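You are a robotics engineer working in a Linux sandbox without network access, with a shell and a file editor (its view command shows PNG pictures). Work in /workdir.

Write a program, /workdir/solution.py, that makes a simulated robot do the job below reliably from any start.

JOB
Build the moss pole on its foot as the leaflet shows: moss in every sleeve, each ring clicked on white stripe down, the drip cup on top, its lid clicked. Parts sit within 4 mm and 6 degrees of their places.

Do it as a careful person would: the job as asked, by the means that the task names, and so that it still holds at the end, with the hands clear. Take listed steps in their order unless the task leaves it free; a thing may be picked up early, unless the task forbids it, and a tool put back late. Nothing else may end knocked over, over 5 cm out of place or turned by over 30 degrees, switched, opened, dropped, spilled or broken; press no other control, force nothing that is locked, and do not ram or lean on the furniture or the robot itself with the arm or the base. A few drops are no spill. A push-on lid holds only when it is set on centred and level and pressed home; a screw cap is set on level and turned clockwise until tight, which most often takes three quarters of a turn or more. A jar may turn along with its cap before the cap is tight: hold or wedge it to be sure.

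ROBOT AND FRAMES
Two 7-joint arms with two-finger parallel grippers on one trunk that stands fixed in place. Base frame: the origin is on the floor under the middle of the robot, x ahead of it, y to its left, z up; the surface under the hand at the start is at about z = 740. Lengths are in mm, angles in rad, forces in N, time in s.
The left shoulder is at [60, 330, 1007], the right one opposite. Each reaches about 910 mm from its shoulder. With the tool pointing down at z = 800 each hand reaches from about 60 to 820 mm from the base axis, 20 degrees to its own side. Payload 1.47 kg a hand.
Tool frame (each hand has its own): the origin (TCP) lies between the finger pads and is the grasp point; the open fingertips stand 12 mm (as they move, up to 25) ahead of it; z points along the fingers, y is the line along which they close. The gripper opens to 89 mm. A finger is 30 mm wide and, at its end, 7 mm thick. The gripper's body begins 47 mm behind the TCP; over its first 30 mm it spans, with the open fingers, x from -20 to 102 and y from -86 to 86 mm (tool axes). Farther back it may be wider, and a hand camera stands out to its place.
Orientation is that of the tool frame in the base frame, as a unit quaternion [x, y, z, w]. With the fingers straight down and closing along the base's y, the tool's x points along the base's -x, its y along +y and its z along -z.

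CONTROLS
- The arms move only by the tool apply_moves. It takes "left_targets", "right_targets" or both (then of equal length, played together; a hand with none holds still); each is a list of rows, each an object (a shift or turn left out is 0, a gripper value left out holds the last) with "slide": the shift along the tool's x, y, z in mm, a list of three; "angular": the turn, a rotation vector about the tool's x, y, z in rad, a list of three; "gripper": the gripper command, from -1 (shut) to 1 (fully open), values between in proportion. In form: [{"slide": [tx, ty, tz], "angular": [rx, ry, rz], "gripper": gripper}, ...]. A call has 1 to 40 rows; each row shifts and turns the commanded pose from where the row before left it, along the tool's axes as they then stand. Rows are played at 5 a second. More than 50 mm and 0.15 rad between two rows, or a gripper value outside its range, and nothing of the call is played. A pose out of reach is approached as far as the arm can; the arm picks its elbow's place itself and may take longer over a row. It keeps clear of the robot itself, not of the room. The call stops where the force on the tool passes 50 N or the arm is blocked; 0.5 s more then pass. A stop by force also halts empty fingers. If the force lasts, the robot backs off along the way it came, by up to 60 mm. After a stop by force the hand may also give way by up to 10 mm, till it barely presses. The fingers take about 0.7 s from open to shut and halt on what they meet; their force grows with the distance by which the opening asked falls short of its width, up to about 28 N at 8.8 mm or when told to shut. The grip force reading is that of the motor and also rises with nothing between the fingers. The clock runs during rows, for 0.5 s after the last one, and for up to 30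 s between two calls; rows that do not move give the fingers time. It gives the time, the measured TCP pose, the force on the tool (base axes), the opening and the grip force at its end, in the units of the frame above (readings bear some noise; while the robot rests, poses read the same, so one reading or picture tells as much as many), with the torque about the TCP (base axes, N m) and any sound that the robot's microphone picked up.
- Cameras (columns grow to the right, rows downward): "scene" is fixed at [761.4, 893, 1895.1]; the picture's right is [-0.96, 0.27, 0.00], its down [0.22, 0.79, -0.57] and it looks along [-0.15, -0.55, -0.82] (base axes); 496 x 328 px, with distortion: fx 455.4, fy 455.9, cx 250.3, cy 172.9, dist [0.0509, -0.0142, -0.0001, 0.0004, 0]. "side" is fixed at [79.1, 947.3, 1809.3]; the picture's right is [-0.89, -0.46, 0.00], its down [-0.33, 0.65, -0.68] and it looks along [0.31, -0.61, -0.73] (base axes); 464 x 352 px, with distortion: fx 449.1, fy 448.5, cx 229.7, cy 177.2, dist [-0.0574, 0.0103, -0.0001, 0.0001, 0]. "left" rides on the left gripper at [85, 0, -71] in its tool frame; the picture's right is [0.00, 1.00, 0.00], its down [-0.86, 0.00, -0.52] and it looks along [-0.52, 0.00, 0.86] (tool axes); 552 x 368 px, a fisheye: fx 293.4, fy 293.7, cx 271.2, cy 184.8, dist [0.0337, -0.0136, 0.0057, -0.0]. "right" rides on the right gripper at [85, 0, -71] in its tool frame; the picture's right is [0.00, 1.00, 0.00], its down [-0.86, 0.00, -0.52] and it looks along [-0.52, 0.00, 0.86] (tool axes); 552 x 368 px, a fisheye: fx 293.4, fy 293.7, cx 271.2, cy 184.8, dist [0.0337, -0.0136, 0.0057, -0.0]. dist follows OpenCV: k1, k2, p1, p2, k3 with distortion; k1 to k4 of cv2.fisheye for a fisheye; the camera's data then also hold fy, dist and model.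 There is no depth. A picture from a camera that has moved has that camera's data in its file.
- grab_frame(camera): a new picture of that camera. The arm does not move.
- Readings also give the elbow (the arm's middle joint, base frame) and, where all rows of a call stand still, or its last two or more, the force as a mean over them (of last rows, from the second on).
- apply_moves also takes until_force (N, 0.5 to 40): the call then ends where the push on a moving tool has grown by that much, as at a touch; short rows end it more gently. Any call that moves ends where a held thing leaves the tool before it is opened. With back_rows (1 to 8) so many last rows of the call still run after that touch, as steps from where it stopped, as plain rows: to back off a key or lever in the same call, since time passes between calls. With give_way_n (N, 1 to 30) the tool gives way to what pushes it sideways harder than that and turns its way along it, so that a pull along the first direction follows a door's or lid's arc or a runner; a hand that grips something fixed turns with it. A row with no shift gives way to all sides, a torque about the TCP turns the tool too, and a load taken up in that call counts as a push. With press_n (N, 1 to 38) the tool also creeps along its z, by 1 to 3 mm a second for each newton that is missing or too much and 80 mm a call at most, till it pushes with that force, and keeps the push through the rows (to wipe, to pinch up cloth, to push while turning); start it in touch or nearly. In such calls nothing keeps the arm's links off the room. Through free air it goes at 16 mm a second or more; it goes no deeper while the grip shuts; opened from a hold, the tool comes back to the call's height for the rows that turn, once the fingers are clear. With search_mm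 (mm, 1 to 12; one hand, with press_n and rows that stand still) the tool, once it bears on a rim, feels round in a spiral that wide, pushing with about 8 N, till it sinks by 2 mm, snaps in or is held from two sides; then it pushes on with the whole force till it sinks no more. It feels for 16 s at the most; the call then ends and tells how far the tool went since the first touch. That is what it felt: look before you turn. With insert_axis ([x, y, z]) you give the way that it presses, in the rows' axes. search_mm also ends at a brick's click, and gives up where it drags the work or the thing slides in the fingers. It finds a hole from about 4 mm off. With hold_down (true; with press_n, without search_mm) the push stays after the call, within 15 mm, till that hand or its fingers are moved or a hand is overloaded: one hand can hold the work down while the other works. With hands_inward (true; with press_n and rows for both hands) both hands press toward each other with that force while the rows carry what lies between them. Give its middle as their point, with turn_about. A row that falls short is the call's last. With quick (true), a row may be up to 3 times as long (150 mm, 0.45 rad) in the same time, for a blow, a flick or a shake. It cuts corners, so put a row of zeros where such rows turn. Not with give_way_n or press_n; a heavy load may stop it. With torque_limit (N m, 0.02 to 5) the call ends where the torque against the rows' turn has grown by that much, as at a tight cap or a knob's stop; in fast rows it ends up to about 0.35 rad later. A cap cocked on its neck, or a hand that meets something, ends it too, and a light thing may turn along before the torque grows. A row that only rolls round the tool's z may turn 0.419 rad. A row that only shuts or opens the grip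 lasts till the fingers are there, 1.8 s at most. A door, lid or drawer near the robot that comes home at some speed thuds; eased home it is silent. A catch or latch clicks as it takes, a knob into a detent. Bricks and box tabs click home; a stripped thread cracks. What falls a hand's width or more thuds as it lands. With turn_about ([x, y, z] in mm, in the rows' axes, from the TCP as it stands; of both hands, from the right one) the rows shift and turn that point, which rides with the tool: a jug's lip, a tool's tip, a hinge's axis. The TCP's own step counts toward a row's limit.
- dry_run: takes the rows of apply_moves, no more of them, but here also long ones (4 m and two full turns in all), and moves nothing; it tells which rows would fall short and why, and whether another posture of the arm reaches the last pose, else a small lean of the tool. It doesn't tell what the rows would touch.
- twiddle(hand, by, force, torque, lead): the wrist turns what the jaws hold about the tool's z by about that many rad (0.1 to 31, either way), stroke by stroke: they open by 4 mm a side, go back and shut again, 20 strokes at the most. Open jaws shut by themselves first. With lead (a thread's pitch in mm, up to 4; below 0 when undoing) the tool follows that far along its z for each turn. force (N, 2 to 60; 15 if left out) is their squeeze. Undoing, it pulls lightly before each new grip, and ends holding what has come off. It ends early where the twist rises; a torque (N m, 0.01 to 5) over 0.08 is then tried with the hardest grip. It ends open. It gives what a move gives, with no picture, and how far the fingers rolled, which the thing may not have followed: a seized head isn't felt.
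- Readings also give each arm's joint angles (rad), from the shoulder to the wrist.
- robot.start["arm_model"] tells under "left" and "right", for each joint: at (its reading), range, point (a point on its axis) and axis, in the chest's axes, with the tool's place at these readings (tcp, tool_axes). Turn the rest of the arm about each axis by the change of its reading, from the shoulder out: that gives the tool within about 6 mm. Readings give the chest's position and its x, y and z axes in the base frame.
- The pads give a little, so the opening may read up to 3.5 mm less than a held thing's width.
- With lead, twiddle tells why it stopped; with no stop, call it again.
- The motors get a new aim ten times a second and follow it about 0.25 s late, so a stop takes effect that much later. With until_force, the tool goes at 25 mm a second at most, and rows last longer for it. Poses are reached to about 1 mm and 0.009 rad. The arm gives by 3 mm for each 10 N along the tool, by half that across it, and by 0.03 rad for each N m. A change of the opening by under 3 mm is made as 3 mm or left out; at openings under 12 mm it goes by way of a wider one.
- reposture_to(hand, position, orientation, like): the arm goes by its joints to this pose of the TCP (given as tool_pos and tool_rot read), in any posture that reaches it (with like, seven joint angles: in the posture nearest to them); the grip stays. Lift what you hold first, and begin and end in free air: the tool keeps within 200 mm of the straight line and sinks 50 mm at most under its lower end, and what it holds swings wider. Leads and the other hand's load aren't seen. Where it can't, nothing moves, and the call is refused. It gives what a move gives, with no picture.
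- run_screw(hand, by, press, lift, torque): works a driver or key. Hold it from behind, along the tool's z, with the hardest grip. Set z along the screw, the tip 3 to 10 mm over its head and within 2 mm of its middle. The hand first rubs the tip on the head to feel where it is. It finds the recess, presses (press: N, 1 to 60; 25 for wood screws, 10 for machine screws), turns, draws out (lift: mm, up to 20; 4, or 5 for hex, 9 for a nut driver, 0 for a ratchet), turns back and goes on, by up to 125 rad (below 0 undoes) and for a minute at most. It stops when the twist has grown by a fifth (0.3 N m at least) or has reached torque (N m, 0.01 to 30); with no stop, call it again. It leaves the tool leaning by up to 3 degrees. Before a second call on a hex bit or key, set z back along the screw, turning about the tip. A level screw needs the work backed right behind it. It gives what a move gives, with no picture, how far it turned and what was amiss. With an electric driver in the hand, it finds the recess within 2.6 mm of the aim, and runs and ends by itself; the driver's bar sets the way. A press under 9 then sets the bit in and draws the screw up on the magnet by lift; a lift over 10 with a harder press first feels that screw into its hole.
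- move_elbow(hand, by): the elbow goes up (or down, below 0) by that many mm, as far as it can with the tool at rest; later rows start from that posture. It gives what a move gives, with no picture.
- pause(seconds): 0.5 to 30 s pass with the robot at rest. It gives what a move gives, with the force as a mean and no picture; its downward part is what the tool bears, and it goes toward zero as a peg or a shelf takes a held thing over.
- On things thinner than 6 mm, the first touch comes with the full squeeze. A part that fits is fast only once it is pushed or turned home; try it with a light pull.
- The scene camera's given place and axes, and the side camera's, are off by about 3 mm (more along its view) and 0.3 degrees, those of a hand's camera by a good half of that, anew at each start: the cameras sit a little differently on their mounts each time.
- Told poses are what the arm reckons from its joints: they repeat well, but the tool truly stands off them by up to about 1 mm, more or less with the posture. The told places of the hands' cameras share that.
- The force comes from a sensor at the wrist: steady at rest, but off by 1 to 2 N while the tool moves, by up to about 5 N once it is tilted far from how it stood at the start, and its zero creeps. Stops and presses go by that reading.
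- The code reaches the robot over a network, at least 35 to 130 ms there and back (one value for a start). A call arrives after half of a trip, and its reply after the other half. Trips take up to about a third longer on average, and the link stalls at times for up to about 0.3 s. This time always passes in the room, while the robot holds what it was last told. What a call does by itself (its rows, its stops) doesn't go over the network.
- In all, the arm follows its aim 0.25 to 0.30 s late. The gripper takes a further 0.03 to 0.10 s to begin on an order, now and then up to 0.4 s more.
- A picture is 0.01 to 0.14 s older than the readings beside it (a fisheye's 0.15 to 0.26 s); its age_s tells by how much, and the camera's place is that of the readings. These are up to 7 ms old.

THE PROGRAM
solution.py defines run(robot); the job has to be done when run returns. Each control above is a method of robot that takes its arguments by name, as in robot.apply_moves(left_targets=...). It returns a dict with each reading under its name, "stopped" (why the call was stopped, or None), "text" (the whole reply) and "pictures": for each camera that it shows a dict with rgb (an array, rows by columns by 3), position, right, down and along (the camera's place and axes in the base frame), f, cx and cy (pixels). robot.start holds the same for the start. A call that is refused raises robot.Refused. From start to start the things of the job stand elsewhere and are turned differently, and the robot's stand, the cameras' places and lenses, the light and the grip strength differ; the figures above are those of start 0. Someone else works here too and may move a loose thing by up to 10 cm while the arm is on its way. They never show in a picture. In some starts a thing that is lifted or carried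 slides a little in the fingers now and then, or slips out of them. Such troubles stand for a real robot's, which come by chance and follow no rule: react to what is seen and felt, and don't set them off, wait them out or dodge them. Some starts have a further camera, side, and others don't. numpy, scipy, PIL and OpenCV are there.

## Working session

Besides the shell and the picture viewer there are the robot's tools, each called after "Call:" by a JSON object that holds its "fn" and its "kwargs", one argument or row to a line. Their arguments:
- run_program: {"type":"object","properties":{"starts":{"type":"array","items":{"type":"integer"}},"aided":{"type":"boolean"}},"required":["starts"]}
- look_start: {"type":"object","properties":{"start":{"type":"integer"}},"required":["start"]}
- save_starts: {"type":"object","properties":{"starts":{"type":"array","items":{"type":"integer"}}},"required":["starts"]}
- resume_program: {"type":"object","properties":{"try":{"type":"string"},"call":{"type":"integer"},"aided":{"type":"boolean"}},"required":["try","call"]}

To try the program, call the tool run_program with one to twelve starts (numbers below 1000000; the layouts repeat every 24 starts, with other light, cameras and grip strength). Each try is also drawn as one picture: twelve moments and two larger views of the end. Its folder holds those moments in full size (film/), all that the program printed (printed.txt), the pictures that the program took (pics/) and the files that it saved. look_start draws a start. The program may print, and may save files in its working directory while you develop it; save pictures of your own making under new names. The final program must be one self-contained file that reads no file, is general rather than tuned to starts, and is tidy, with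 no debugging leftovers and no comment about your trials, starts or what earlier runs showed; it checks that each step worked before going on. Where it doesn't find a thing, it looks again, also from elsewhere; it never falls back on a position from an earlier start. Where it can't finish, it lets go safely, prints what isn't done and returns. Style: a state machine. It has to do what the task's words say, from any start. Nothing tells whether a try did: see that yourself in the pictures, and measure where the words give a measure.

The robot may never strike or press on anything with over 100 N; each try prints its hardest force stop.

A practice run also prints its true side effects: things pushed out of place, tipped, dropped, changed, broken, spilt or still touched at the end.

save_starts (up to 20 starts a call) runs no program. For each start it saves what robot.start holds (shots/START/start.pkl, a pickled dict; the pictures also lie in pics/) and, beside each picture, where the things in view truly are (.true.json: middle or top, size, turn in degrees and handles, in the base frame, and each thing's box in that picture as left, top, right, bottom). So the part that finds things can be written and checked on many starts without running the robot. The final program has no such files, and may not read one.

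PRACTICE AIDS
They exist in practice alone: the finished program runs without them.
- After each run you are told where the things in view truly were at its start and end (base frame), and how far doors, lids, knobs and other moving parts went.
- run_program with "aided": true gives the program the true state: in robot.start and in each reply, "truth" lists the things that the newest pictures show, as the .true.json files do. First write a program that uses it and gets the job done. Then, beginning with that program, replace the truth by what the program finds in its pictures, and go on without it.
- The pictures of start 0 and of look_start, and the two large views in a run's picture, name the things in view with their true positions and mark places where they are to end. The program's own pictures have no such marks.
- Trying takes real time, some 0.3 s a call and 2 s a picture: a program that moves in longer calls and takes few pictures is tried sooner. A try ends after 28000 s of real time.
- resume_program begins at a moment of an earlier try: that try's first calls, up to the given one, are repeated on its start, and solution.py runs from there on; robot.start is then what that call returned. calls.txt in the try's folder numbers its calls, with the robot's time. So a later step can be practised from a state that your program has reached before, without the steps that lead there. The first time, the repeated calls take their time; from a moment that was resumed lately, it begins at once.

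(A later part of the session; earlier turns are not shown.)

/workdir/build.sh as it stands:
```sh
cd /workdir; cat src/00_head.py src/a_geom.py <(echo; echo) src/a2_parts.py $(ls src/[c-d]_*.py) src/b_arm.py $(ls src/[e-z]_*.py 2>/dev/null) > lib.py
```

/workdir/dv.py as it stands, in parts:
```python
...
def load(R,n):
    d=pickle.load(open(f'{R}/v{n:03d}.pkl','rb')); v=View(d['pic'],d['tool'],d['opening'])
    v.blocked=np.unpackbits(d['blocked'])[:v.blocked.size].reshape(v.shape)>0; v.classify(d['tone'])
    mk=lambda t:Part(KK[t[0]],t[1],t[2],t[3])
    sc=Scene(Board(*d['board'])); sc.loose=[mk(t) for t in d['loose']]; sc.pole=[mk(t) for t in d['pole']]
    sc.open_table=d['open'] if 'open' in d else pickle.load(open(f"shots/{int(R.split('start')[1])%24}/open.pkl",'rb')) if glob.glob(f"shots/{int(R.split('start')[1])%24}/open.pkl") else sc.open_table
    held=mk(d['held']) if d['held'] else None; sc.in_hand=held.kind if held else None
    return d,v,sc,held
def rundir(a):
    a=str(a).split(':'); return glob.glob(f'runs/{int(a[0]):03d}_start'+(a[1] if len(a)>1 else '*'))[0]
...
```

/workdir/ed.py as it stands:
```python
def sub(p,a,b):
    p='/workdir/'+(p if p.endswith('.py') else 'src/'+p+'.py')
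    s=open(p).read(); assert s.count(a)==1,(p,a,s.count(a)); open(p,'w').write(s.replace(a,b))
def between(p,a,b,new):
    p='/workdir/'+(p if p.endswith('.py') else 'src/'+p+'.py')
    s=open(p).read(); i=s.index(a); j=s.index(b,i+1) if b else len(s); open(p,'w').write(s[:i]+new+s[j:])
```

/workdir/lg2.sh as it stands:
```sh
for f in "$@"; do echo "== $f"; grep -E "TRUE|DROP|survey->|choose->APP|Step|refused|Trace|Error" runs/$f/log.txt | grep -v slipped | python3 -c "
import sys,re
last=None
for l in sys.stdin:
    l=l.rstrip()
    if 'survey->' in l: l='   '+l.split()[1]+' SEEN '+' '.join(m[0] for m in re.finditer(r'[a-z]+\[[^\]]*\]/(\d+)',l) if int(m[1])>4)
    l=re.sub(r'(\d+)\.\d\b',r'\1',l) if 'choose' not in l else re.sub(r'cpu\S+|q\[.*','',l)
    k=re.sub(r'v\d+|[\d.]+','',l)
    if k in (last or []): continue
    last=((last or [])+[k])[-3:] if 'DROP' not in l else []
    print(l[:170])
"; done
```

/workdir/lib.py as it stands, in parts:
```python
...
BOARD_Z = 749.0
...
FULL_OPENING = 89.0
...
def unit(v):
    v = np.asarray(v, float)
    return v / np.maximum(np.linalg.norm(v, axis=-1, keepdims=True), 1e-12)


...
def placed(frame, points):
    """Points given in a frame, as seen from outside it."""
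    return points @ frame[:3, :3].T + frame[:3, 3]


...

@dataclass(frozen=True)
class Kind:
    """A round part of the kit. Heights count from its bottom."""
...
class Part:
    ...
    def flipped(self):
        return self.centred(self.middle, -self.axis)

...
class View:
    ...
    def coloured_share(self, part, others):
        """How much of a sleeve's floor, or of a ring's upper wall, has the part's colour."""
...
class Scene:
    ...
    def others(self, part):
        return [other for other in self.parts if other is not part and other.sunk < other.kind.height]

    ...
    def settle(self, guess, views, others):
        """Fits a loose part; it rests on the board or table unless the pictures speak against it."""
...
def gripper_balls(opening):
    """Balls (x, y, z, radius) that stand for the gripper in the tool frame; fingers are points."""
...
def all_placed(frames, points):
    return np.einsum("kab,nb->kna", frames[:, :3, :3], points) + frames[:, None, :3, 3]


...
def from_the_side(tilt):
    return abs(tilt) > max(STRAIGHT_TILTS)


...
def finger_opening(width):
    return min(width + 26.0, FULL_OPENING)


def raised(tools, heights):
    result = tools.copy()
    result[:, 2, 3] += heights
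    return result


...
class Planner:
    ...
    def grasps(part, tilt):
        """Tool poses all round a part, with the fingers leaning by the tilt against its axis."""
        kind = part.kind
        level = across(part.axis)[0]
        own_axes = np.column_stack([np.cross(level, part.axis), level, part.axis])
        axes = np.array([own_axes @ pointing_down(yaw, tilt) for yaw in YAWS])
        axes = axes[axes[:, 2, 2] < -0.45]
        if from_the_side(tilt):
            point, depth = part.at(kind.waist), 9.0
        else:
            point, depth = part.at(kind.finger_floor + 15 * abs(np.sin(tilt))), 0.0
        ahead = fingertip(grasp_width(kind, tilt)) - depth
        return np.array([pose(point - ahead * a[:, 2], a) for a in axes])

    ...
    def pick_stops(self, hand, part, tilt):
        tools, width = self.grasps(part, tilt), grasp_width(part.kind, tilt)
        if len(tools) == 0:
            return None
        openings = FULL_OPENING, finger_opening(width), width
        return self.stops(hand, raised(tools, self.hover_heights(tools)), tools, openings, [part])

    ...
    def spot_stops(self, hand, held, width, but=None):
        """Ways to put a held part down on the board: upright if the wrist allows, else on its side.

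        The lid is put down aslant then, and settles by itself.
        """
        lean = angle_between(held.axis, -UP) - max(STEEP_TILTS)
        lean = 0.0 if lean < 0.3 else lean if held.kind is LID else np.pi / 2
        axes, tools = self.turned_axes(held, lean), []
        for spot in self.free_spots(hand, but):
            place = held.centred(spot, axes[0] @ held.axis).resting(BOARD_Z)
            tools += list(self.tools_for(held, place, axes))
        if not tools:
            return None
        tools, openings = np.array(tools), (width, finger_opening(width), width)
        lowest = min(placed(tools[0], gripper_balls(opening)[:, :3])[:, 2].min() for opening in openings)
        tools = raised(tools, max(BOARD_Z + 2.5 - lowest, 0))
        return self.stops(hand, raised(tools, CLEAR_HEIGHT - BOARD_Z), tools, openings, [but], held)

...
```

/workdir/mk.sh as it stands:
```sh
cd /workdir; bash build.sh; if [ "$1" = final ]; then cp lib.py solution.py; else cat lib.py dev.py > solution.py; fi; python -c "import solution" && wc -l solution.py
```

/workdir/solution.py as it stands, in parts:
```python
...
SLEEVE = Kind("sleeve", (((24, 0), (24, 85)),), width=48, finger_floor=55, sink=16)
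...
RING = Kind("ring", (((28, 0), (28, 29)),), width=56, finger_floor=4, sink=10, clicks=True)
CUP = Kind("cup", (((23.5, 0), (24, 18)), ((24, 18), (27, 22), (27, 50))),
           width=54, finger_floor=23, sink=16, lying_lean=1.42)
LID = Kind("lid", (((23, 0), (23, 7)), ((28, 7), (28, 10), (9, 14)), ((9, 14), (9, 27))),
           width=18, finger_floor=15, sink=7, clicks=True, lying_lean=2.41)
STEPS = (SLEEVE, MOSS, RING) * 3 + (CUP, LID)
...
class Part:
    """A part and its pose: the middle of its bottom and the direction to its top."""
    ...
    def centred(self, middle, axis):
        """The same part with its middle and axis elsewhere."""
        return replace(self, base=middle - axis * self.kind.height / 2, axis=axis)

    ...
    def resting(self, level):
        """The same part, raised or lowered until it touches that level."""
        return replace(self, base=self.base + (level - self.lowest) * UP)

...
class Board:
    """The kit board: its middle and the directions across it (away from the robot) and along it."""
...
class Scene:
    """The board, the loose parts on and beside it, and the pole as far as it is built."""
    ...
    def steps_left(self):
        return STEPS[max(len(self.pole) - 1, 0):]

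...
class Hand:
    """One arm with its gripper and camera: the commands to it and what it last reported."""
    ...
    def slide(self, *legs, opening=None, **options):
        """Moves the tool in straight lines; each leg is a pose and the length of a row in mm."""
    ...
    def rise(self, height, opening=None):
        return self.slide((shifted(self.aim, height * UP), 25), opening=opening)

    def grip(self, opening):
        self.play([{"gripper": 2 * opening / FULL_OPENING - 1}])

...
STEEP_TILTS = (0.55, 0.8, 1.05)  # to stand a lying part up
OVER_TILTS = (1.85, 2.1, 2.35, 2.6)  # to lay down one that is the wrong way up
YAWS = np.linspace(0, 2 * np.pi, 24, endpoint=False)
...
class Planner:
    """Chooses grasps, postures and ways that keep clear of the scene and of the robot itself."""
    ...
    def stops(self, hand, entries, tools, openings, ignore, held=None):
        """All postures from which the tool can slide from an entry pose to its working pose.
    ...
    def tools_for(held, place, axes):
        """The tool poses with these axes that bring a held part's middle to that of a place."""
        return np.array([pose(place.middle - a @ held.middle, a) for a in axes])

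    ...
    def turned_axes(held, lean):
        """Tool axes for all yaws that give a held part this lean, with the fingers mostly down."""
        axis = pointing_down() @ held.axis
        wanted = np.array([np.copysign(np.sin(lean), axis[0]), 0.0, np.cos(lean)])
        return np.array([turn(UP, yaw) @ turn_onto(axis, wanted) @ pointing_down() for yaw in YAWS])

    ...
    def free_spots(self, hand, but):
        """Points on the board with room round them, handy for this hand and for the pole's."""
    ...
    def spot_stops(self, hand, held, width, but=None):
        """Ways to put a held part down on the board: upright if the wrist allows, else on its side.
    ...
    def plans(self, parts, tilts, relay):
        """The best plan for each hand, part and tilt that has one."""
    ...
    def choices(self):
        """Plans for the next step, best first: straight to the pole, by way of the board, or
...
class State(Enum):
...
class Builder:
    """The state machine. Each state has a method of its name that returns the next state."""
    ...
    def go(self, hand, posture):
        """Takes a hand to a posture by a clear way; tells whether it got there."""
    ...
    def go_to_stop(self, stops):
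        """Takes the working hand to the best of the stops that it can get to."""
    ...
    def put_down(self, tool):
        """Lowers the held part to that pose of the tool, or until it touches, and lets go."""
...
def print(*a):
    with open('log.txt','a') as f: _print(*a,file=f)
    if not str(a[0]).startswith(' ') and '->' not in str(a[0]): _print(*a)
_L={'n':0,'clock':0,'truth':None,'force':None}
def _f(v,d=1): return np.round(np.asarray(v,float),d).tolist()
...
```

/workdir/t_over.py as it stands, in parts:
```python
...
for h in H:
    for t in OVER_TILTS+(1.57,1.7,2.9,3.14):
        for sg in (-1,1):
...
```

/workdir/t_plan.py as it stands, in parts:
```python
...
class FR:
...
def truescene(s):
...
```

```bash
cd /workdir && python - <<'EOF'
from ed import *
sub('f_plan','''@dataclass
class Stops:''','''def kept_above(tools, width, level):
    """The tool poses, raised where the fingers would come too near a level at work on that width."""
    points = np.vstack([gripper_balls(opening)[:, :3] for opening in (width, finger_opening(width))])
    return raised(tools, np.maximum(level + 2.5 - all_placed(tools, points)[..., 2].min(1), 0))


@dataclass
class Stops:''')
sub('f_plan','''        openings = FULL_OPENING, finger_opening(width), width
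''','''        if from_the_side(tilt):
            tools = kept_above(tools, width, part.lowest)
        openings = FULL_OPENING, finger_opening(width), width
''')
sub('f_plan','''        tools, openings = np.array(tools), (width, finger_opening(width), width)
        lowest = min(placed(tools[0], gripper_balls(opening)[:, :3])[:, 2].min() for opening in openings)
        tools = raised(tools, max(BOARD_Z + 2.5 - lowest, 0))
''','''        tools, openings = kept_above(np.array(tools), width, BOARD_Z), (width, finger_opening(width), width)
''')
EOF
bash mk.sh; sed -i 's/OVER_TILTS+(1.57,1.7,2.9,3.14)/OVER_TILTS/' t_over.py; for k in cup ring sleeve; do OMP_NUM_THREADS=1 python t_over.py 15 $k; done
```

```text
1830 solution.py
[384.  41. 774.] 180.0
left -1.85 grasps 0 picks 0
left 1.85 grasps 0 picks 0
left -2.1 grasps 24 picks 0 gaps [-31.5, -31.5]
left 2.1 grasps 24 picks 14 gaps [7.2, -6.0] heldang 2.10 drops 106 best 8.7 lean 1.57 z -0.86
left -2.35 grasps 24 picks 0 gaps [0.2, -4.0]
left 2.35 grasps 24 picks 39 gaps [14.4, -4.0] heldang 2.35 drops 7 best 13.9 lean 1.57 z -0.71
left -2.6 grasps 24 picks 33 gaps [24.3, 2.2] heldang 2.60 drops 27 best 7.1 lean 1.57 z -0.52
left 2.6 grasps 24 picks 47 gaps [24.6, 2.2] heldang 2.60 drops 0
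right -1.85 grasps 0 picks 0
right 1.85 grasps 0 picks 0
right -2.1 grasps 24 picks 0 gaps [-31.5, -31.5]
right 2.1 grasps 24 picks 6 gaps [7.2, -6.0] heldang 2.10 drops 321 best 7.0 lean 1.57 z -0.86
right -2.35 grasps 24 picks 0 gaps [0.2, -4.0]
right 2.35 grasps 24 picks 20 gaps [14.4, -4.0] heldang 2.35 drops 30 best 9.2 lean 1.57 z -0.71
right -2.6 grasps 24 picks 23 gaps [24.3, 2.2] heldang 2.60 drops 124 best 7.0 lean 1.57 z -0.52
right 2.6 grasps 24 picks 24 gaps [24.6, 2.2] heldang 2.60 drops 0
[ 516.  -128.   763.5] 180.0
left -1.85 grasps 0 picks 0
left 1.85 grasps 0 picks 0
left -2.1 grasps 24 picks 0 gaps [-42.2, -42.2]
left 2.1 grasps 24 picks 5 gaps [1.9, -12.0] heldang 2.10 drops 59 best 6.4 lean 1.57 z -0.86
left -2.35 grasps 24 picks 0 gaps [-10.5, -10.5]
left 2.35 grasps 24 picks 39 gaps [9.4, -10.0] heldang 2.35 drops 0
left -2.6 grasps 24 picks 16 gaps [19.8, -3.8] heldang 2.60 drops 19 best 6.7 lean 1.57 z -0.52
left 2.6 grasps 24 picks 46 gaps [19.8, -3.8] heldang 2.60 drops 0
right -1.85 grasps 0 picks 0
right 1.85 grasps 0 picks 0
right -2.1 grasps 24 picks 0 gaps [-42.2, -42.2]
right 2.1 grasps 24 picks 28 gaps [1.9, -12.0] heldang 2.10 drops 334 best 7.0 lean 1.57 z -0.86
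right -2.35 grasps 24 picks 0 gaps [-10.5, -10.5]
right 2.35 grasps 24 picks 65 gaps [9.4, -10.0] heldang 2.35 drops 21 best 8.9 lean 1.57 z -0.71
right -2.6 grasps 24 picks 60 gaps [19.8, -3.8] heldang 2.60 drops 154 best 6.8 lean 1.57 z -0.52
right 2.6 grasps 24 picks 85 gaps [19.8, -3.8] heldang 2.60 drops 0
[330.  264.  791.5] 180.0
left -1.85 grasps 0 picks 0
left 1.85 grasps 0 picks 0
left -2.1 grasps 24 picks 0 gaps [-4.5, -4.5]
left 2.1 grasps 24 picks 7 gaps [37.6, 35.5] heldang 2.10 drops 54 best 12.8 lean 1.57 z -0.86
left -2.35 grasps 24 picks 8 gaps [27.4, 27.4] heldang 2.35 drops 72 best 13.2 lean 1.57 z -0.71
left 2.35 grasps 24 picks 9 gaps [35.1, 30.8] heldang 2.35 drops 0
left -2.6 grasps 24 picks 25 gaps [33.5, 30.2] heldang 2.60 drops 17 best 13.1 lean 1.57 z -0.52
left 2.6 grasps 24 picks 28 gaps [33.5, 30.2] heldang 2.60 drops 0
right -1.85 grasps 0 picks 0
right 1.85 grasps 0 picks 0
right -2.1 grasps 24 picks 0 gaps [-4.5, -4.5]
right 2.1 grasps 24 picks 0 gaps [37.6, 35.5]
right -2.35 grasps 24 picks 0 gaps [27.4, 27.4]
right 2.35 grasps 24 picks 0 gaps [35.1, 30.8]
right -2.6 grasps 24 picks 1 gaps [33.5, 30.2] heldang 2.60 drops 101 best 6.1 lean 1.57 z -0.52
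right 2.6 grasps 24 picks 1 gaps [33.5, 30.2] heldang 2.60 drops 0
```

```bash
cd /workdir && python - <<'EOF'
from ed import *
sub('f_plan','OVER_TILTS = (1.85, 2.1, 2.35, 2.6)','OVER_TILTS = (2.1, 2.35, 2.6)')
EOF
cat > dev3.py <<'EOF'


# ---- practice only: puts parts down the wrong way up to exercise the recovery ----
_ORDER=[CUP,RING,LID,SLEEVE,RING]
def _first(kind):
    global STEPS
    s=list(STEPS); s.remove(kind); STEPS=(kind,)+tuple(s)
_D={'n':0,'spoil':True}
_choices=Planner.choices; _spot=Planner.spot_stops; _setdown=Builder.set_down; _plans=Planner.plans
def _pl(self,parts,tilts,relay):
    k=self.scene.steps_left[0]; bad=[p for p in self.scene.loose if p.kind is k and p.lean>.8]
    return _plans(self,[p for p in parts if p in bad or p.kind is not k] if bad else parts,tilts,relay)
Planner.plans=_pl
def _ch(self):
    if not _D['spoil']: return _choices(self)
    parts=[p for p in self.scene.loose if p.kind is STEPS[0] and p.lean<.1]
    return sorted(self.plans(parts,(1.05,),True),key=lambda p:p.cost)
Planner.choices=_ch
def _sp(self,hand,held,width,but=None):
    if not _D['spoil']: return _spot(self,hand,held,width,but)
    axes,tools=self.turned_axes(held,2.25),[]
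    for spot in self.free_spots(hand,but):
        tools+=list(self.tools_for(held,held.centred(spot,axes[0]@held.axis).resting(BOARD_Z+14),axes))
    tools=np.array(tools)
    return self.stops(hand,raised(tools,100),tools,(width,finger_opening(width),width),[but],held)
Planner.spot_stops=_sp
def _sd(self):
    if not _D['spoil']: return _setdown(self)
    h=self.hand; tool=self.go_to_stop(self.planner.spot_stops(h,h.held,h.held_width)); _D['spoil']=False
    h.slide((tool,10)); h.grip(89); print(f"DROP {h.held.kind.name} from {_f(h.tool[:3,3],0)}"); h.rise(100); h.grip(0)
    return State.RECOVER
Builder.set_down=_sd
def _carry(self):
    h=self.hand; self.setbacks=0; print('UPRIGHT again',h.held.kind.name,[ (t['centre'],t['tilt']) for t in _L['truth'] if t['name'].endswith(h.held.kind.name)])
    self.go(h,self.plan.posture); self.put_down(self.plan.grasp); _D['n']+=1; _D['spoil']=True
    if _D['n']==len(_ORDER): return State.FINISH
    _first(_ORDER[_D['n']]); return State.CHOOSE
Builder.carry=_carry
_run=run
def run(robot):
    _first(_ORDER[0]); _run(robot)
_sv=Builder.survey
def _sv2(self):
    n=_L['n']; r=_sv(self); T={}
    for k in range(n+1,_L['n']+1):
        for t in _pk.load(open(f'v{k:03d}.pkl','rb'))['truth']: T[tuple(t['centre'])]=t
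    print(' TRUE',[(t['name'].split()[-1],t['centre'],t['tilt']) for t in T.values() if t['tilt']>5 or t['name'].endswith(STEPS[0].name)])
    return r
Builder.survey=_sv2
EOF
bash mk.sh; cat dev3.py >> solution.py; python -c "import solution"
```

```text
1830 solution.py
```

Call:
{"fn": "run_program", "kwargs": {
  "starts": [15,6],
  "aided": true
}}

```text
start 15: the program ran to its end; ended at 503 s after 182 calls; force stops 0; side effects: none; picture: runs/017_start15/film.png
truly, at the start (base frame, mm): cast pole foot middle [515.0, -10.0, 763.0], turned -90.0 degrees; black mesh sleeve middle [330.0, 264.0, 791.0], turned 120.0 degrees; pressed moss core middle [386.0, -50.0, 788.0], turned -54.0 degrees; black mesh sleeve middle [340.0, 187.0, 791.0], turned 161.0 degrees; pressed moss core middle [572.0, 404.0, 788.0], turned -77.0 degrees; black mesh sleeve middle [438.0, 301.0, 791.0], turned -110.0 degrees; pressed moss core middle [536.0, 146.0, 788.0], turned -74.0 degrees; white drip cup middle [384.0, 41.0, 774.0], turned 48.0 degrees; green joining ring middle [516.0, -128.0, 763.0], turned -52.0 degrees; green joining ring middle [355.0, -148.0, 763.0], turned -118.0 degrees; green joining ring middle [332.0, -246.0, 763.0], turned 107.0 degrees; blue drip lid middle [576.0, -299.0, 762.0], turned 169.0 degrees; moss pole kit board middle [480.0, -10.0, 744.0], turned -90.0 degrees
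truly, at the end (base frame, mm): cast pole foot middle [515.0, -10.0, 763.0], turned -90.0 degrees; black mesh sleeve middle [330.0, 264.0, 791.0], turned 120.0 degrees; pressed moss core middle [386.0, -50.0, 788.0], turned -54.0 degrees; black mesh sleeve middle [340.0, 187.0, 791.0], turned 161.0 degrees; pressed moss core middle [572.0, 404.0, 788.0], turned -77.0 degrees; black mesh sleeve middle [438.0, 301.0, 791.0], turned -110.0 degrees; pressed moss core middle [536.0, 146.0, 788.0], turned -74.0 degrees; white drip cup middle [384.0, 41.0, 774.0], turned 48.0 degrees; green joining ring middle [516.0, -128.0, 763.0], turned -52.0 degrees; green joining ring middle [355.0, -148.0, 763.0], turned -118.0 degrees; green joining ring middle [332.0, -246.0, 763.0], turned 107.0 degrees; blue drip lid middle [576.0, -299.0, 762.0], turned 169.0 degrees
Step 1: there is no clear way to a cup.
Step 1: there is no clear way to a cup.
Step 1: there is no clear way to a cup.
Step 1: there is no clear way to a cup.
Step 1: there is no clear way to a cup.
Step 1: there is no clear way to a cup.
Step 1: there is no clear way to a cup.
Step 1: there is no clear way to a cup.
Step 1: there is no clear way to a cup.
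Step 1: there is no clear way to a cup.
Step 1: there is no clear way to a cup.
Step 1: there is no clear way to a cup.
Step 1: there is no clear way to a cup.
Step 1: there is no clear way to a cup.
Step 1: there is no clear way to a cup.
Not done, because there is no clear way to a cup. Still to go on the pole: cup, sleeve, moss, ring, sleeve, moss, ring, sleeve, moss, ring, lid.

start 6: the program ran to its end; ended at 520 s after 182 calls; force stops 0; side effects: none; picture: runs/017_start6/film.png
truly, at the start (base frame, mm): cast pole foot middle [505.0, -62.0, 763.0], turned -114.0 degrees; black mesh sleeve middle [373.0, -3.0, 791.0], turned 162.0 degrees; pressed moss core middle [387.0, 74.0, 788.0], turned -25.0 degrees; black mesh sleeve middle [628.0, -12.0, 791.0], turned 97.0 degrees; pressed moss core middle [415.0, 142.0, 788.0], turned 150.0 degrees; black mesh sleeve middle [501.0, 295.0, 791.0], turned 122.0 degrees; pressed moss core middle [363.0, 223.0, 788.0], turned -47.0 degrees; white drip cup middle [622.0, 73.0, 774.0], turned -168.0 degrees; green joining ring middle [423.0, -216.0, 763.0], turned -136.0 degrees; green joining ring middle [347.0, -75.0, 763.0], turned -3.0 degrees; green joining ring middle [329.0, -408.0, 763.0], turned 88.0 degrees; blue drip lid middle [568.0, -340.0, 762.0], turned 17.0 degrees; moss pole kit board middle [481.0, -39.0, 744.0], turned -91.0 degrees
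truly, at the end (base frame, mm): cast pole foot middle [505.0, -62.0, 763.0], turned -114.0 degrees; black mesh sleeve middle [373.0, -3.0, 791.0], turned 162.0 degrees; pressed moss core middle [387.0, 74.0, 788.0], turned -25.0 degrees; black mesh sleeve middle [628.0, -12.0, 791.0], turned 97.0 degrees; pressed moss core middle [415.0, 142.0, 788.0], turned 150.0 degrees; black mesh sleeve middle [501.0, 295.0, 791.0], turned 122.0 degrees; pressed moss core middle [363.0, 223.0, 788.0], turned -47.0 degrees; white drip cup middle [622.0, 73.0, 774.0], turned -168.0 degrees; green joining ring middle [423.0, -216.0, 763.0], turned -136.0 degrees; green joining ring middle [347.0, -75.0, 763.0], turned -3.0 degrees; green joining ring middle [329.0, -408.0, 763.0], turned 88.0 degrees; blue drip lid middle [568.0, -340.0, 762.0], turned 17.0 degrees
Step 1: there is no clear way to a cup.
Step 1: there is no clear way to a cup.
Step 1: there is no clear way to a cup.
Step 1: there is no clear way to a cup.
Step 1: there is no clear way to a cup.
Step 1: there is no clear way to a cup.
Step 1: there is no clear way to a cup.
Step 1: there is no clear way to a cup.
Step 1: there is no clear way to a cup.
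Step 1: there is no clear way to a cup.
Step 1: there is no clear way to a cup.
Step 1: there is no clear way to a cup.
Step 1: there is no clear way to a cup.
Step 1: there is no clear way to a cup.
Step 1: there is no clear way to a cup.
Not done, because there is no clear way to a cup. Still to go on the pole: cup, sleeve, moss, ring, sleeve, moss, ring, sleeve, moss, ring, lid.
```

```bash
cd /workdir && sed -i 's/self.turned_axes(held,2.25)/self.turned_axes(held,2.2)/; s/resting(BOARD_Z+14)/resting(BOARD_Z+28)/; s/(1.05,),True/(1.05,1.1),True/' dev3.py && bash mk.sh && cat dev3.py >> solution.py && cat > t_d3.py <<'EOF'
import solution as S, pickle, numpy as np, sys
import t_plan
for s in (15,6):
  for kind in (S.CUP,S.RING,S.LID,S.SLEEVE):
    S._first(kind)
    d=pickle.load(open(f'shots/{s}/start.pkl','rb')); sc0=t_plan.truescene(s)
    K={k.name:k for k in (S.FOOT,S.SLEEVE,S.MOSS,S.RING,S.CUP,S.LID)}
    sc=S.Scene(S.Board(sc0.board.middle,sc0.board.axes)); sc.open_table=sc0.open_table
    sc.loose=[S.Part(K[p.kind.name],p.base,p.axis) for p in sc0.loose]; sc.pole=[S.Part(K[p.kind.name],p.base,p.axis) for p in sc0.pole]
    H=[S.Hand(t_plan.FR(d),h) for h in S.HANDS]; pl=S.Planner(sc,H)
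    print(s,kind.name,[round(p.cost) for p in pl.choices()])
EOF
OMP_NUM_THREADS=1 python t_d3.py; rm -f log.txt
```

```text
1830 solution.py
15 cup []
15 ring []
15 lid []
15 sleeve [11, 13, 16, 17, 17, 19, 22, 25]
6 cup []
6 ring []
6 lid []
6 sleeve [13, 13, 15, 16, 16, 18, 19]
```

```bash
cd /workdir && sed -i 's/resting(BOARD_Z+28)/resting(BOARD_Z+48)/; s/self.turned_axes(held,2.2)/self.turned_axes(held,2.15)/' dev3.py && bash mk.sh && cat dev3.py >> solution.py && OMP_NUM_THREADS=1 python t_d3.py; rm -f log.txt
```

```text
1830 solution.py
15 cup [11, 11, 12, 13]
15 ring [13, 15, 15, 16, 17, 18, 18, 18, 18, 19, 19, 21]
15 lid [19, 20, 24]
15 sleeve [10, 10, 12, 12, 13, 14, 14, 16, 20, 20]
6 cup [9, 10, 12, 13]
6 ring [14, 16, 16, 17, 17, 18, 18, 18, 18, 19, 20, 24]
6 lid [19, 19, 23]
6 sleeve [8, 8, 11, 11, 11, 11, 11, 11, 12, 13, 14, 14]
```

Call:
{"fn": "run_program", "kwargs": {
  "starts": [15,6],
  "aided": true
}}

```text
start 15: the program ran to its end; ended at 724 s after 378 calls; force stops 0; side effects: none; picture: runs/018_start15/film.png
truly, at the start (base frame, mm): cast pole foot middle [515.0, -10.0, 763.0], turned -90.0 degrees; black mesh sleeve middle [330.0, 264.0, 791.0], turned 120.0 degrees; pressed moss core middle [386.0, -50.0, 788.0], turned -54.0 degrees; black mesh sleeve middle [340.0, 187.0, 791.0], turned 161.0 degrees; pressed moss core middle [572.0, 404.0, 788.0], turned -77.0 degrees; black mesh sleeve middle [438.0, 301.0, 791.0], turned -110.0 degrees; pressed moss core middle [536.0, 146.0, 788.0], turned -74.0 degrees; white drip cup middle [384.0, 41.0, 774.0], turned 48.0 degrees; green joining ring middle [516.0, -128.0, 763.0], turned -52.0 degrees; green joining ring middle [355.0, -148.0, 763.0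], turned -118.0 degrees; green joining ring middle [332.0, -246.0, 763.0], turned 107.0 degrees; blue drip lid middle [576.0, -299.0, 762.0], turned 169.0 degrees; moss pole kit board middle [480.0, -10.0, 744.0], turned -90.0 degrees
truly, at the end (base frame, mm): cast pole foot middle [515.0, -10.0, 763.0], turned -90.0 degrees; black mesh sleeve middle [330.0, 264.0, 791.0], turned 120.0 degrees; pressed moss core middle [462.0, -240.0, 788.0], turned -115.0 degrees; black mesh sleeve middle [381.0, 79.0, 791.0], turned -138.0 degrees; pressed moss core middle [572.0, 404.0, 788.0], turned -77.0 degrees; black mesh sleeve middle [438.0, 301.0, 791.0], turned -110.0 degrees; pressed moss core middle [536.0, 146.0, 788.0], turned -74.0 degrees; white drip cup middle [441.0, -358.0, 774.0], turned 50.0 degrees; green joining ring middle [515.0, -126.0, 763.0], turned -52.0 degrees; green joining ring middle [379.0, -101.0, 763.0], turned -127.0 degrees; green joining ring middle [332.0, -246.0, 763.0], turned 107.0 degrees; blue drip lid middle [596.0, -439.0, 760.0], turned -147.0 degrees
DROP cup from [574.0, -214.0, 834.0]
Step 1: the cup has slipped out of the fingers.
UPRIGHT again cup [([440.0, -359.0, 774.0], 0)]
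DROP ring from [397.0, 81.0, 830.0]
Step 1: the ring has slipped out of the fingers.
Step 1: the ring is not between the fingers.
Step 1: the ring is not where it was seen.
UPRIGHT again ring [([514.0, -126.0, 763.0], 0), ([381.0, -101.0, 763.0], 0), ([332.0, -246.0, 763.0], 0)]
DROP lid from [580.0, -358.0, 820.0]
Step 1: the lid has slipped out of the fingers.
UPRIGHT again lid [([595.0, -439.0, 760.0], 20)]
DROP sleeve from [390.0, 10.0, 845.0]
Step 1: the sleeve has slipped out of the fingers.
UPRIGHT again sleeve [([330.0, 264.0, 791.0], 0), ([380.0, 79.0, 791.0], 0), ([438.0, 301.0, 791.0], 0)]
DROP ring from [516.0, 244.0, 831.0]
Step 1: the ring has slipped out of the fingers.
UPRIGHT again ring [([514.0, -126.0, 763.0], 0), ([379.0, -101.0, 763.0], 0), ([332.0, -246.0, 763.0], 0)]
The moss pole is built.

start 6: the program ran to its end; ended at 668 s after 318 calls; force stops 0; side effects: none; picture: runs/018_start6/film.png
truly, at the start (base frame, mm): cast pole foot middle [505.0, -62.0, 763.0], turned -114.0 degrees; black mesh sleeve middle [373.0, -3.0, 791.0], turned 162.0 degrees; pressed moss core middle [387.0, 74.0, 788.0], turned -25.0 degrees; black mesh sleeve middle [628.0, -12.0, 791.0], turned 97.0 degrees; pressed moss core middle [415.0, 142.0, 788.0], turned 150.0 degrees; black mesh sleeve middle [501.0, 295.0, 791.0], turned 122.0 degrees; pressed moss core middle [363.0, 223.0, 788.0], turned -47.0 degrees; white drip cup middle [622.0, 73.0, 774.0], turned -168.0 degrees; green joining ring middle [423.0, -216.0, 763.0], turned -136.0 degrees; green joining ring middle [347.0, -75.0, 763.0], turned -3.0 degrees; green joining ring middle [329.0, -408.0, 763.0], turned 88.0 degrees; blue drip lid middle [568.0, -340.0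, 762.0], turned 17.0 degrees; moss pole kit board middle [481.0, -39.0, 744.0], turned -91.0 degrees
truly, at the end (base frame, mm): cast pole foot middle [505.0, -62.0, 763.0], turned -114.0 degrees; black mesh sleeve middle [373.0, -3.0, 791.0], turned 162.0 degrees; pressed moss core middle [561.0, -219.0, 788.0], turned -59.0 degrees; black mesh sleeve middle [468.0, 80.0, 773.0], turned 93.0 degrees; pressed moss core middle [421.0, 161.0, 788.0], turned 135.0 degrees; black mesh sleeve middle [501.0, 295.0, 791.0], turned 122.0 degrees; pressed moss core middle [363.0, 223.0, 788.0], turned -47.0 degrees; white drip cup middle [472.0, -227.0, 774.0], turned -161.0 degrees; green joining ring middle [419.0, -213.0, 763.0], turned -137.0 degrees; green joining ring middle [461.0, -400.0, 763.0], turned 162.0 degrees; green joining ring middle [329.0, -408.0, 763.0], turned 88.0 degrees; blue drip lid middle [358.0, -117.0, 762.0], turned -113.0 degrees
DROP cup from [536.0, -269.0, 834.0]
Step 1: the cup has slipped out of the fingers.
UPRIGHT again cup [([472.0, -228.0, 774.0], 0)]
DROP ring from [473.0, 80.0, 832.0]
Step 1: the ring has slipped out of the fingers.
UPRIGHT again ring [([419.0, -214.0, 763.0], 0), ([461.0, -400.0, 763.0], 0), ([329.0, -408.0, 763.0], 0)]
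DROP lid from [366.0, -108.0, 822.0]
Step 1: the lid has slipped out of the fingers.
UPRIGHT again lid [([358.0, -120.0, 762.0], 0)]
DROP sleeve from [470.0, 80.0, 848.0]
Step 1: the sleeve has slipped out of the fingers.
Step 1: the sleeve needs another grasp.
Step 1: the sleeve needs another grasp.
Step 1: the sleeve needs another grasp.
Step 1: the sleeve needs another grasp.
Step 1: the sleeve needs another grasp.
Step 1: the sleeve needs another grasp.
Step 1: the sleeve needs another grasp.
Step 1: the sleeve needs another grasp.
Step 1: the sleeve needs another grasp.
Step 1: the sleeve needs another grasp.
Step 1: the sleeve needs another grasp.
Step 1: the sleeve needs another grasp.
Not done, because the sleeve needs another grasp. Still to go on the pole: sleeve, lid, ring, cup, moss, sleeve, moss, ring, sleeve, moss, ring.
```

```bash
cd /workdir && sed -i 's/TRUE|DROP|/TRUE|DROP|UPRIGHT|/' lg2.sh && bash lg2.sh 018_start15 018_start6
```

```text
== 018_start15
   v4 SEEN 
 TRUE [('cup', [384, 41, 774], 0)]
  30.7 v4 choose->APPROACH  right cup[385.4, 41.7, 774.0]/0 relay=True cost8.9 z[0.77, -0.45, -0.45] 
DROP cup from [574, -214, 834]
   v10 SEEN cup[515, -208, 776]/81
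 TRUE [('cup', [514, -209, 776], 81)]
  94.6 v10 choose->APPROACH  right cup[515.1, -208.9, 776.1]/81 relay=True cost10.2 z[-0.34, 0.26, -0.9] 
 123.4 v14 choose->APPROACH  right cup[440.3, -359.6, 774.0]/0 relay=False cost14.8 z[0.0, 0.0, -1.0] 
UPRIGHT again cup [([440, -359, 774], 0)]
 151.9 v16 choose->APPROACH  left ring[356.5, -147.7, 763.5]/0 relay=True cost13.7 z[0.89, -0.0, -0.45] 
DROP ring from [397, 81, 830]
   v22 SEEN ring[419, 77, 763]/180
 TRUE [('ring', [514, -126, 763], 0), ('ring', [418, 76, 763], 180), ('ring', [332, -246, 763], 0)]
 215.4 v22 choose->APPROACH  left ring[419.6, 77.6, 763.5]/180 relay=True cost12.8 z[-0.52, 0.0, -0.86] 
 251.0 v26 choose->APPROACH  right ring[379.8, -121.0, 777.0]/90 relay=True cost24.5 z[-0.5, 0.61, -0.61] 
Step 1: the ring is not between the fingers.
Step 1: the ring is not where it was seen.
 271.9 v29 choose->APPROACH  right moss[384.5, -48.7, 788.5]/0 relay=True cost7.1 z[-0.0, -0.2, -0.98] 
 301.9 v33 choose->APPROACH  left ring[381.3, -97.9, 777.0]/90 relay=True cost17.5 z[-0.5, 0.02, -0.87] 
 334.6 v37 choose->APPROACH  left ring[516.0, -126.1, 763.5]/0 relay=False cost7.3 z[0.0, 0.0, -1.0] 
UPRIGHT again ring [([514, -126, 763], 0), ([381, -101, 763], 0), ([332, -246, 763], 0)]
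 362.4 v39 choose->APPROACH  right lid[576.9, -299.6, 762.5]/0 relay=True cost17.7 z[-0.22, -0.84, -0.5] 
DROP lid from [580, -358, 820]
   v45 SEEN lid[596, -439, 759]/17
 TRUE [('lid', [595, -439, 760], 20)]
 423.0 v45 choose->APPROACH  right lid[596.9, -439.9, 759.6]/17 relay=False cost13.3 z[0.0, 0.29, -0.96] 
UPRIGHT again lid [([595, -439, 760], 20)]
 450.4 v47 choose->APPROACH  left sleeve[341.4, 188.8, 791.5]/0 relay=True cost10.7 z[0.0, 0.87, -0.5] 
DROP sleeve from [390, 10, 845]
   v53 SEEN lid[597, -439, 759]/17 sleeve[362, -27, 773]/90
 TRUE [('sleeve', [330, 264, 791], 0), ('sleeve', [361, -29, 773], 90), ('sleeve', [438, 301, 791], 0), ('lid', [596, -439, 760], 20)]
 512.9 v53 choose->APPROACH  right sleeve[362.2, -27.7, 773.0]/90 relay=True cost14.6 z[-0.58, -0.63, -0.52] 
 545.4 v57 choose->APPROACH  right sleeve[380.8, 80.2, 791.5]/0 relay=False cost5.5 z[0.0, 0.0, -1.0] 
UPRIGHT again sleeve [([330, 264, 791], 0), ([380, 79, 791], 0), ([438, 301, 791], 0)]
 572.8 v59 choose->APPROACH  left ring[381.0, -101.6, 763.5]/0 relay=True cost12.7 z[0.89, -0.0, -0.45] 
DROP ring from [516, 244, 831]
   v65 SEEN ring[534, 247, 763]/180 lid[597, -439, 759]/17
 TRUE [('ring', [514, -126, 763], 0), ('ring', [532, 247, 763], 180), ('ring', [332, -246, 763], 0), ('lid', [596, -439, 760], 20)]
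 634.8 v65 choose->APPROACH  left ring[534.1, 247.7, 763.5]/180 relay=True cost13.8 z[-0.36, -0.36, -0.86] 
 665.6 v69 choose->APPROACH  left ring[379.9, -100.6, 777.0]/90 relay=True cost12.3 z[-0.48, -0.13, -0.87] 
 697.5 v73 choose->APPROACH  left ring[515.2, -126.6, 763.5]/0 relay=False cost7.2 z[0.0, 0.0, -1.0] 
UPRIGHT again ring [([514, -126, 763], 0), ([379, -101, 763], 0), ([332, -246, 763], 0)]
== 018_start6
   v4 SEEN 
 TRUE [('cup', [622, 73, 774], 0)]
  31.7 v4 choose->APPROACH  right cup[618.8, 71.3, 774.0]/0 relay=True cost8.7 z[0.63, -0.63, -0.45] 
DROP cup from [536, -269, 834]
   v10 SEEN 
 TRUE [('cup', [472, -228, 774], 0)]
  97.1 v10 choose->APPROACH  left cup[470.0, -228.9, 774.0]/0 relay=False cost8.6 z[0.0, 0.0, -1.0] 
UPRIGHT again cup [([472, -228, 774], 0)]
 122.8 v12 choose->APPROACH  left ring[346.1, -77.5, 763.5]/0 relay=True cost12.5 z[0.86, 0.23, -0.45] 
DROP ring from [473, 80, 832]
   v18 SEEN ring[487, 81, 763]/180
 TRUE [('ring', [419, -214, 763], 0), ('ring', [490, 84, 763], 180), ('ring', [329, -408, 763], 0)]
 187.7 v18 choose->APPROACH  right ring[487.1, 81.2, 763.5]/180 relay=True cost11.5 z[-0.26, 0.45, -0.86] 
 218.2 v22 choose->APPROACH  right ring[460.7, -399.7, 777.0]/90 relay=True cost19.0 z[0.25, 0.43, -0.87] 
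 254.2 v26 choose->APPROACH  left ring[417.5, -215.5, 763.5]/0 relay=False cost8.7 z[0.0, 0.0, -1.0] 
UPRIGHT again ring [([419, -214, 763], 0), ([461, -400, 763], 0), ([329, -408, 763], 0)]
 281.6 v28 choose->APPROACH  left lid[566.1, -340.4, 762.5]/0 relay=True cost19.2 z[-0.0, -0.87, -0.5] 
DROP lid from [366, -108, 822]
   v34 SEEN lid[323, -120, 762]/120
 TRUE [('lid', [325, -118, 762], 120)]
 345.4 v34 choose->APPROACH  left lid[323.1, -120.3, 762.0]/120 relay=True cost10.0 z[0.01, -0.0, -1.0] 
 380.3 v38 choose->APPROACH  left lid[357.5, -118.1, 762.5]/0 relay=False cost7.8 z[0.0, 0.0, -1.0] 
UPRIGHT again lid [([358, -120, 762], 0)]
 405.6 v40 choose->APPROACH  left sleeve[626.3, -13.4, 791.5]/0 relay=True cost7.4 z[0.45, 0.77, -0.45] 
DROP sleeve from [470, 80, 848]
   v46 SEEN sleeve[466, 77, 773]/90
 TRUE [('sleeve', [373, -3, 791], 0), ('sleeve', [468, 80, 773], 90), ('sleeve', [501, 295, 791], 0)]
 472.0 v46 choose->APPROACH  right sleeve[466.0, 77.4, 773.0]/90 relay=True cost9.0 z[-0.5, -0.03, -0.87] 
Step 1: the sleeve needs another grasp.
 487.6 v47 choose->APPROACH  right moss[414.2, 141.2, 788.5]/0 relay=True cost6.0 z[-0.38, -0.1, -0.92] 
 547.7 v55 choose->APPROACH  right sleeve[468.6, 78.7, 773.0]/90 relay=True cost16.3 z[0.48, 0.25, -0.84] 
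 560.2 v56 choose->APPROACH  left sleeve[470.0, 81.2, 773.0]/90 relay=True cost8.6 z[-0.5, -0.03, -0.87] 
Step 1: the sleeve needs another grasp.
```

```bash
cd /workdir && awk '/DROP sleeve/{f=1} f' runs/018_start6/log.txt | cut -c1-200 | head -50; python dv.py 18:6 o 47 56 57 58
```

```text
DROP sleeve from [470.0, 80.0, 848.0]
Step 1: the sleeve has slipped out of the fingers.
 431.3 v42 recover->SURVEY cpu0.0 
 462.7 v46 survey->CHOOSE cpu3.0 board[476.0, -44.0] sleeve[498.6, 292.9, 791.5]/0 sleeve[371.5, -5.1, 791.5]/0 moss[360.7, 220.6, 788.5]/0 moss[379.8, 69.6, 788.5]/0 moss[412.3, 138.9, 788.5]/0 ring[
 TRUE [('sleeve', [373.0, -3.0, 791.0], 0), ('sleeve', [468.0, 80.0, 773.0], 90), ('sleeve', [501.0, 295.0, 791.0], 0)]
 472.0 v46 choose->APPROACH cpu1.4 right sleeve[466.0, 77.4, 773.0]/90 relay=True cost9.0 z[-0.5, -0.03, -0.87] q[0.4, 0.9, 0.6, 1.0, -0.1, 1.7, 0.8]
Step 1: the sleeve needs another grasp.
 473.2 v47 approach->CHOOSE cpu0.2 sleeve[466.0, 77.4, 773.0]/90
 487.6 v47 choose->APPROACH cpu13.1 right moss[414.2, 141.2, 788.5]/0 relay=True cost6.0 z[-0.38, -0.1, -0.92] q[0.5, 0.9, 0.7, 1.0, -0.3, 1.6, 0.8]
 492.7 v48 approach->GRASP cpu0.2 moss[414.6, 140.9, 788.5]/0
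 497.0 v49 grasp->SET_DOWN cpu0.1 moss[414.3, 140.4, 785.8]/1 q0.87 held[25.2, 0.0, 84.1] tilt-21.8 w40.5
      !506.6 right at [429.6, 160.7, 833.6] F[-0.5, -0.1, -0.2] w40.5  the force on the tool changed by as much as was asked []
 511.5 v51 set_down->CHOOSE cpu0.6 
 520.2 v51 choose->APPROACH cpu6.9 right moss[382.0, 72.2, 788.5]/0 relay=True cost6.5 z[-0.28, -0.28, -0.92] q[0.4, 0.7, 0.7, 1.4, -0.3, 1.6, 0.3]
 525.4 v52 approach->GRASP cpu0.1 moss[382.4, 72.2, 788.5]/0
 530.2 v53 grasp->SET_DOWN cpu0.1 moss[382.2, 72.1, 786.1]/1 q0.77 held[25.0, 0.0, 84.2] tilt-21.3 w40.0
      !540.0 right at [568.5, -217.3, 834.1] F[-0.1, 0.1, -0.3] w40.0  the force on the tool changed by as much as was asked []
 544.5 v55 set_down->CHOOSE cpu0.5 
 547.7 v55 choose->APPROACH cpu0.4 right sleeve[468.6, 78.7, 773.0]/90 relay=True cost16.3 z[0.48, 0.25, -0.84] q[-0.1, 0.4, 0.9, 2.2, -1.3, 0.4, -1.3]
Step 1: the sleeve needs another grasp.
 548.9 v56 approach->CHOOSE cpu0.1 sleeve[468.6, 78.7, 773.0]/90
 560.2 v56 choose->APPROACH cpu1.6 left sleeve[470.0, 81.2, 773.0]/90 relay=True cost8.6 z[-0.5, -0.03, -0.87] q[-0.0, 0.6, 0.6, 1.6, -0.0, 1.5, 0.6]
Step 1: the sleeve needs another grasp.
 561.3 v57 approach->CHOOSE cpu0.1 sleeve[470.0, 81.2, 773.0]/90
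 570.9 v57 choose->APPROACH cpu0.7 right sleeve[467.8, 82.3, 773.0]/90 relay=True cost18.3 z[0.48, 0.25, -0.84] q[-0.1, 0.4, 0.9, 2.2, -1.3, 0.4, -1.3]
Step 1: the sleeve needs another grasp.
 572.0 v58 approach->CHOOSE cpu0.1 sleeve[467.8, 82.3, 773.0]/90
 582.5 v58 choose->APPROACH cpu1.5 left sleeve[469.7, 81.1, 773.0]/90 relay=True cost8.6 z[-0.5, -0.03, -0.87] q[-0.0, 0.6, 0.6, 1.6, -0.0, 1.5, 0.6]
Step 1: the sleeve needs another grasp.
 583.6 v59 approach->CHOOSE cpu0.1 sleeve[469.7, 81.1, 773.0]/90
 593.1 v59 choose->APPROACH cpu0.5 right sleeve[467.8, 82.0, 773.0]/90 relay=True cost18.2 z[0.48, 0.25, -0.84] q[-0.1, 0.4, 0.9, 2.2, -1.3, 0.4, -1.3]
Step 1: the sleeve needs another grasp.
 594.2 v60 approach->CHOOSE cpu0.1 sleeve[467.8, 82.0, 773.0]/90
 604.9 v60 choose->APPROACH cpu1.6 left sleeve[469.6, 81.3, 773.0]/90 relay=True cost8.6 z[-0.5, -0.03, -0.87] q[-0.0, 0.6, 0.6, 1.6, -0.0, 1.5, 0.6]
Step 1: the sleeve needs another grasp.
 606.0 v61 approach->CHOOSE cpu0.2 sleeve[469.6, 81.3, 773.0]/90
 616.3 v61 choose->APPROACH cpu0.6 right sleeve[467.8, 82.2, 773.0]/90 relay=True cost18.3 z[0.48, 0.25, -0.84] q[-0.1, 0.4, 0.9, 2.2, -1.3, 0.4, -1.3]
Step 1: the sleeve needs another grasp.
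 617.4 v62 approach->CHOOSE cpu0.1 sleeve[467.8, 82.2, 773.0]/90
 628.0 v62 choose->APPROACH cpu1.5 left sleeve[469.5, 81.1, 773.0]/90 relay=True cost8.6 z[-0.5, -0.03, -0.87] q[-0.0, 0.6, 0.6, 1.6, -0.0, 1.5, 0.6]
Step 1: the sleeve needs another grasp.
 629.2 v63 approach->CHOOSE cpu0.1 sleeve[469.5, 81.1, 773.0]/90
 638.6 v63 choose->APPROACH cpu0.6 right sleeve[467.7, 82.0, 773.0]/90 relay=True cost18.2 z[0.48, 0.25, -0.84] q[-0.1, 0.4, 0.9, 2.2, -1.3, 0.4, -1.3]
Step 1: the sleeve needs another grasp.
 639.7 v64 approach->CHOOSE cpu0.1 sleeve[467.7, 82.0, 773.0]/90
 650.2 v64 choose->APPROACH cpu1.6 left sleeve[469.5, 81.2, 773.0]/90 relay=True cost8.6 z[-0.5, -0.03, -0.87] q[-0.0, 0.6, 0.6, 1.6, -0.0, 1.5, 0.6]
Step 1: the sleeve needs another grasp.
 651.4 v65 approach->CHOOSE cpu0.2 sleeve[469.5, 81.2, 773.0]/90
 660.8 v65 choose->APPROACH cpu0.6 right sleeve[467.6, 82.2, 773.0]/90 relay=True cost18.2 z[0.48, 0.25, -0.84] q[-0.1, 0.4, 0.9, 2.2, -1.3, 0.4, -1.3]
Step 1: the sleeve needs another grasp.
```

View /workdir/v/a.png

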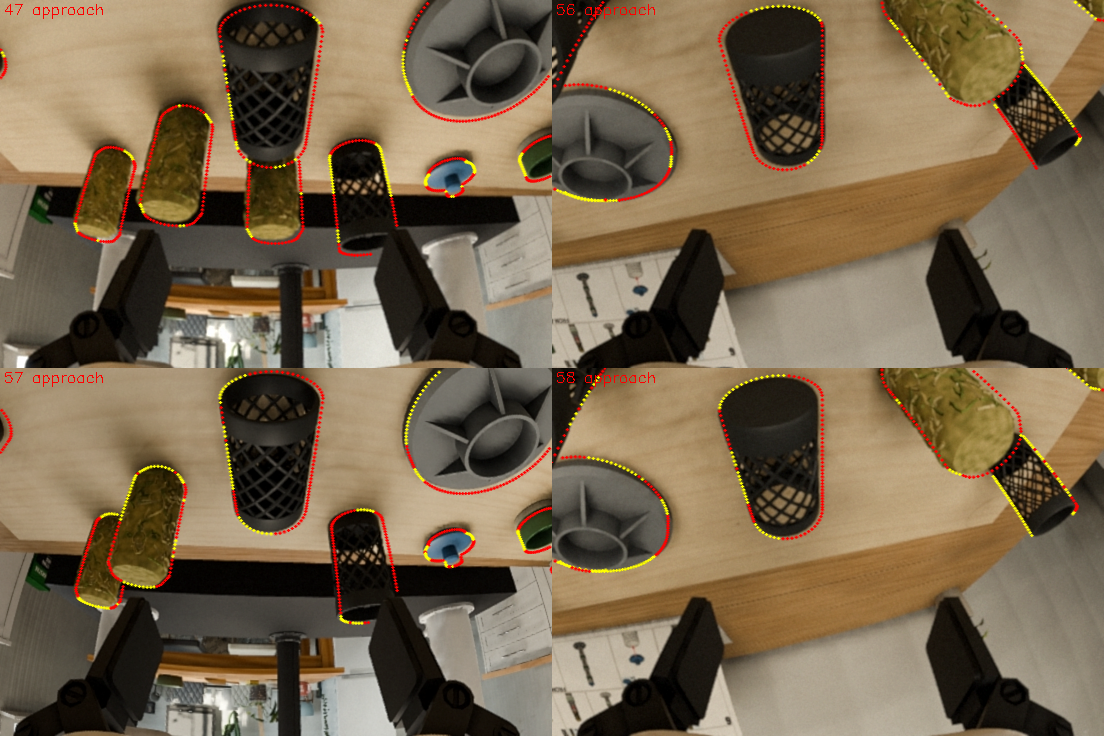

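```bash
cd /workdir && cat > t_x.py <<'EOF'
from dv import *
R=rundir('18:6')
for n in (43,44,45,46,47,56,57,58):
    d,v,sc,held=load(R,n)
    if n<47: sc=load(R,47)[2]
    p=[p for p in sc.loose if p.kind is SLEEVE and p.lying][0]
    if p.axis[0]<0: p=p.flipped()
    o=sc.others(p)[:]; o=[x for x in o if np.linalg.norm(x.middle-p.middle)>10]
    a,qa=sc.settle(p,[v],o); b,qb=sc.settle(p.flipped(),[v],o)
    print(n,p.axis.round(2),'cos',(unit(v.eye-p.middle)@p.axis).round(2),'true/flip share',v.coloured_share(a,o),v.coloured_share(a.flipped(),o),'q',round(qa,2),round(qb,2), v.coloured_share(b.flipped(),o),v.coloured_share(b,o))
EOF
OMP_NUM_THREADS=1 python t_x.py; python dv.py 18:6 rm 47 56
```

```text
43 [1.   0.06 0.  ] cos -0.28 true/flip share 0.99971515 1.0 q 1.0 1.0 0.99971515 1.0
44 [1.   0.06 0.  ] cos -0.29 true/flip share 0.9998892 None q 0.87 0.87 0.9998892 None
45 [1.   0.06 0.  ] cos -0.27 true/flip share None None q 0.92 0.92 None None
46 [1.   0.06 0.  ] cos -0.31 true/flip share 1.0 0.8673096 q 0.75 0.75 1.0 0.8663441
47 [1.   0.06 0.  ] cos 0.68 true/flip share 0.97631156 0.998291 q 0.86 0.86 0.97631156 0.998291
56 [ 1.    0.05 -0.  ] cos -0.68 true/flip share 1.0 0.4871894 q 0.98 0.98 1.0 0.48734537
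57 [1.   0.07 0.  ] cos 0.68 true/flip share 0.9319797 0.9934082 q 0.99 0.99 0.9319797 0.9934082
58 [ 1.    0.06 -0.  ] cos -0.68 true/flip share 1.0 0.4788276 q 0.98 0.98 1.0 0.47765434
```

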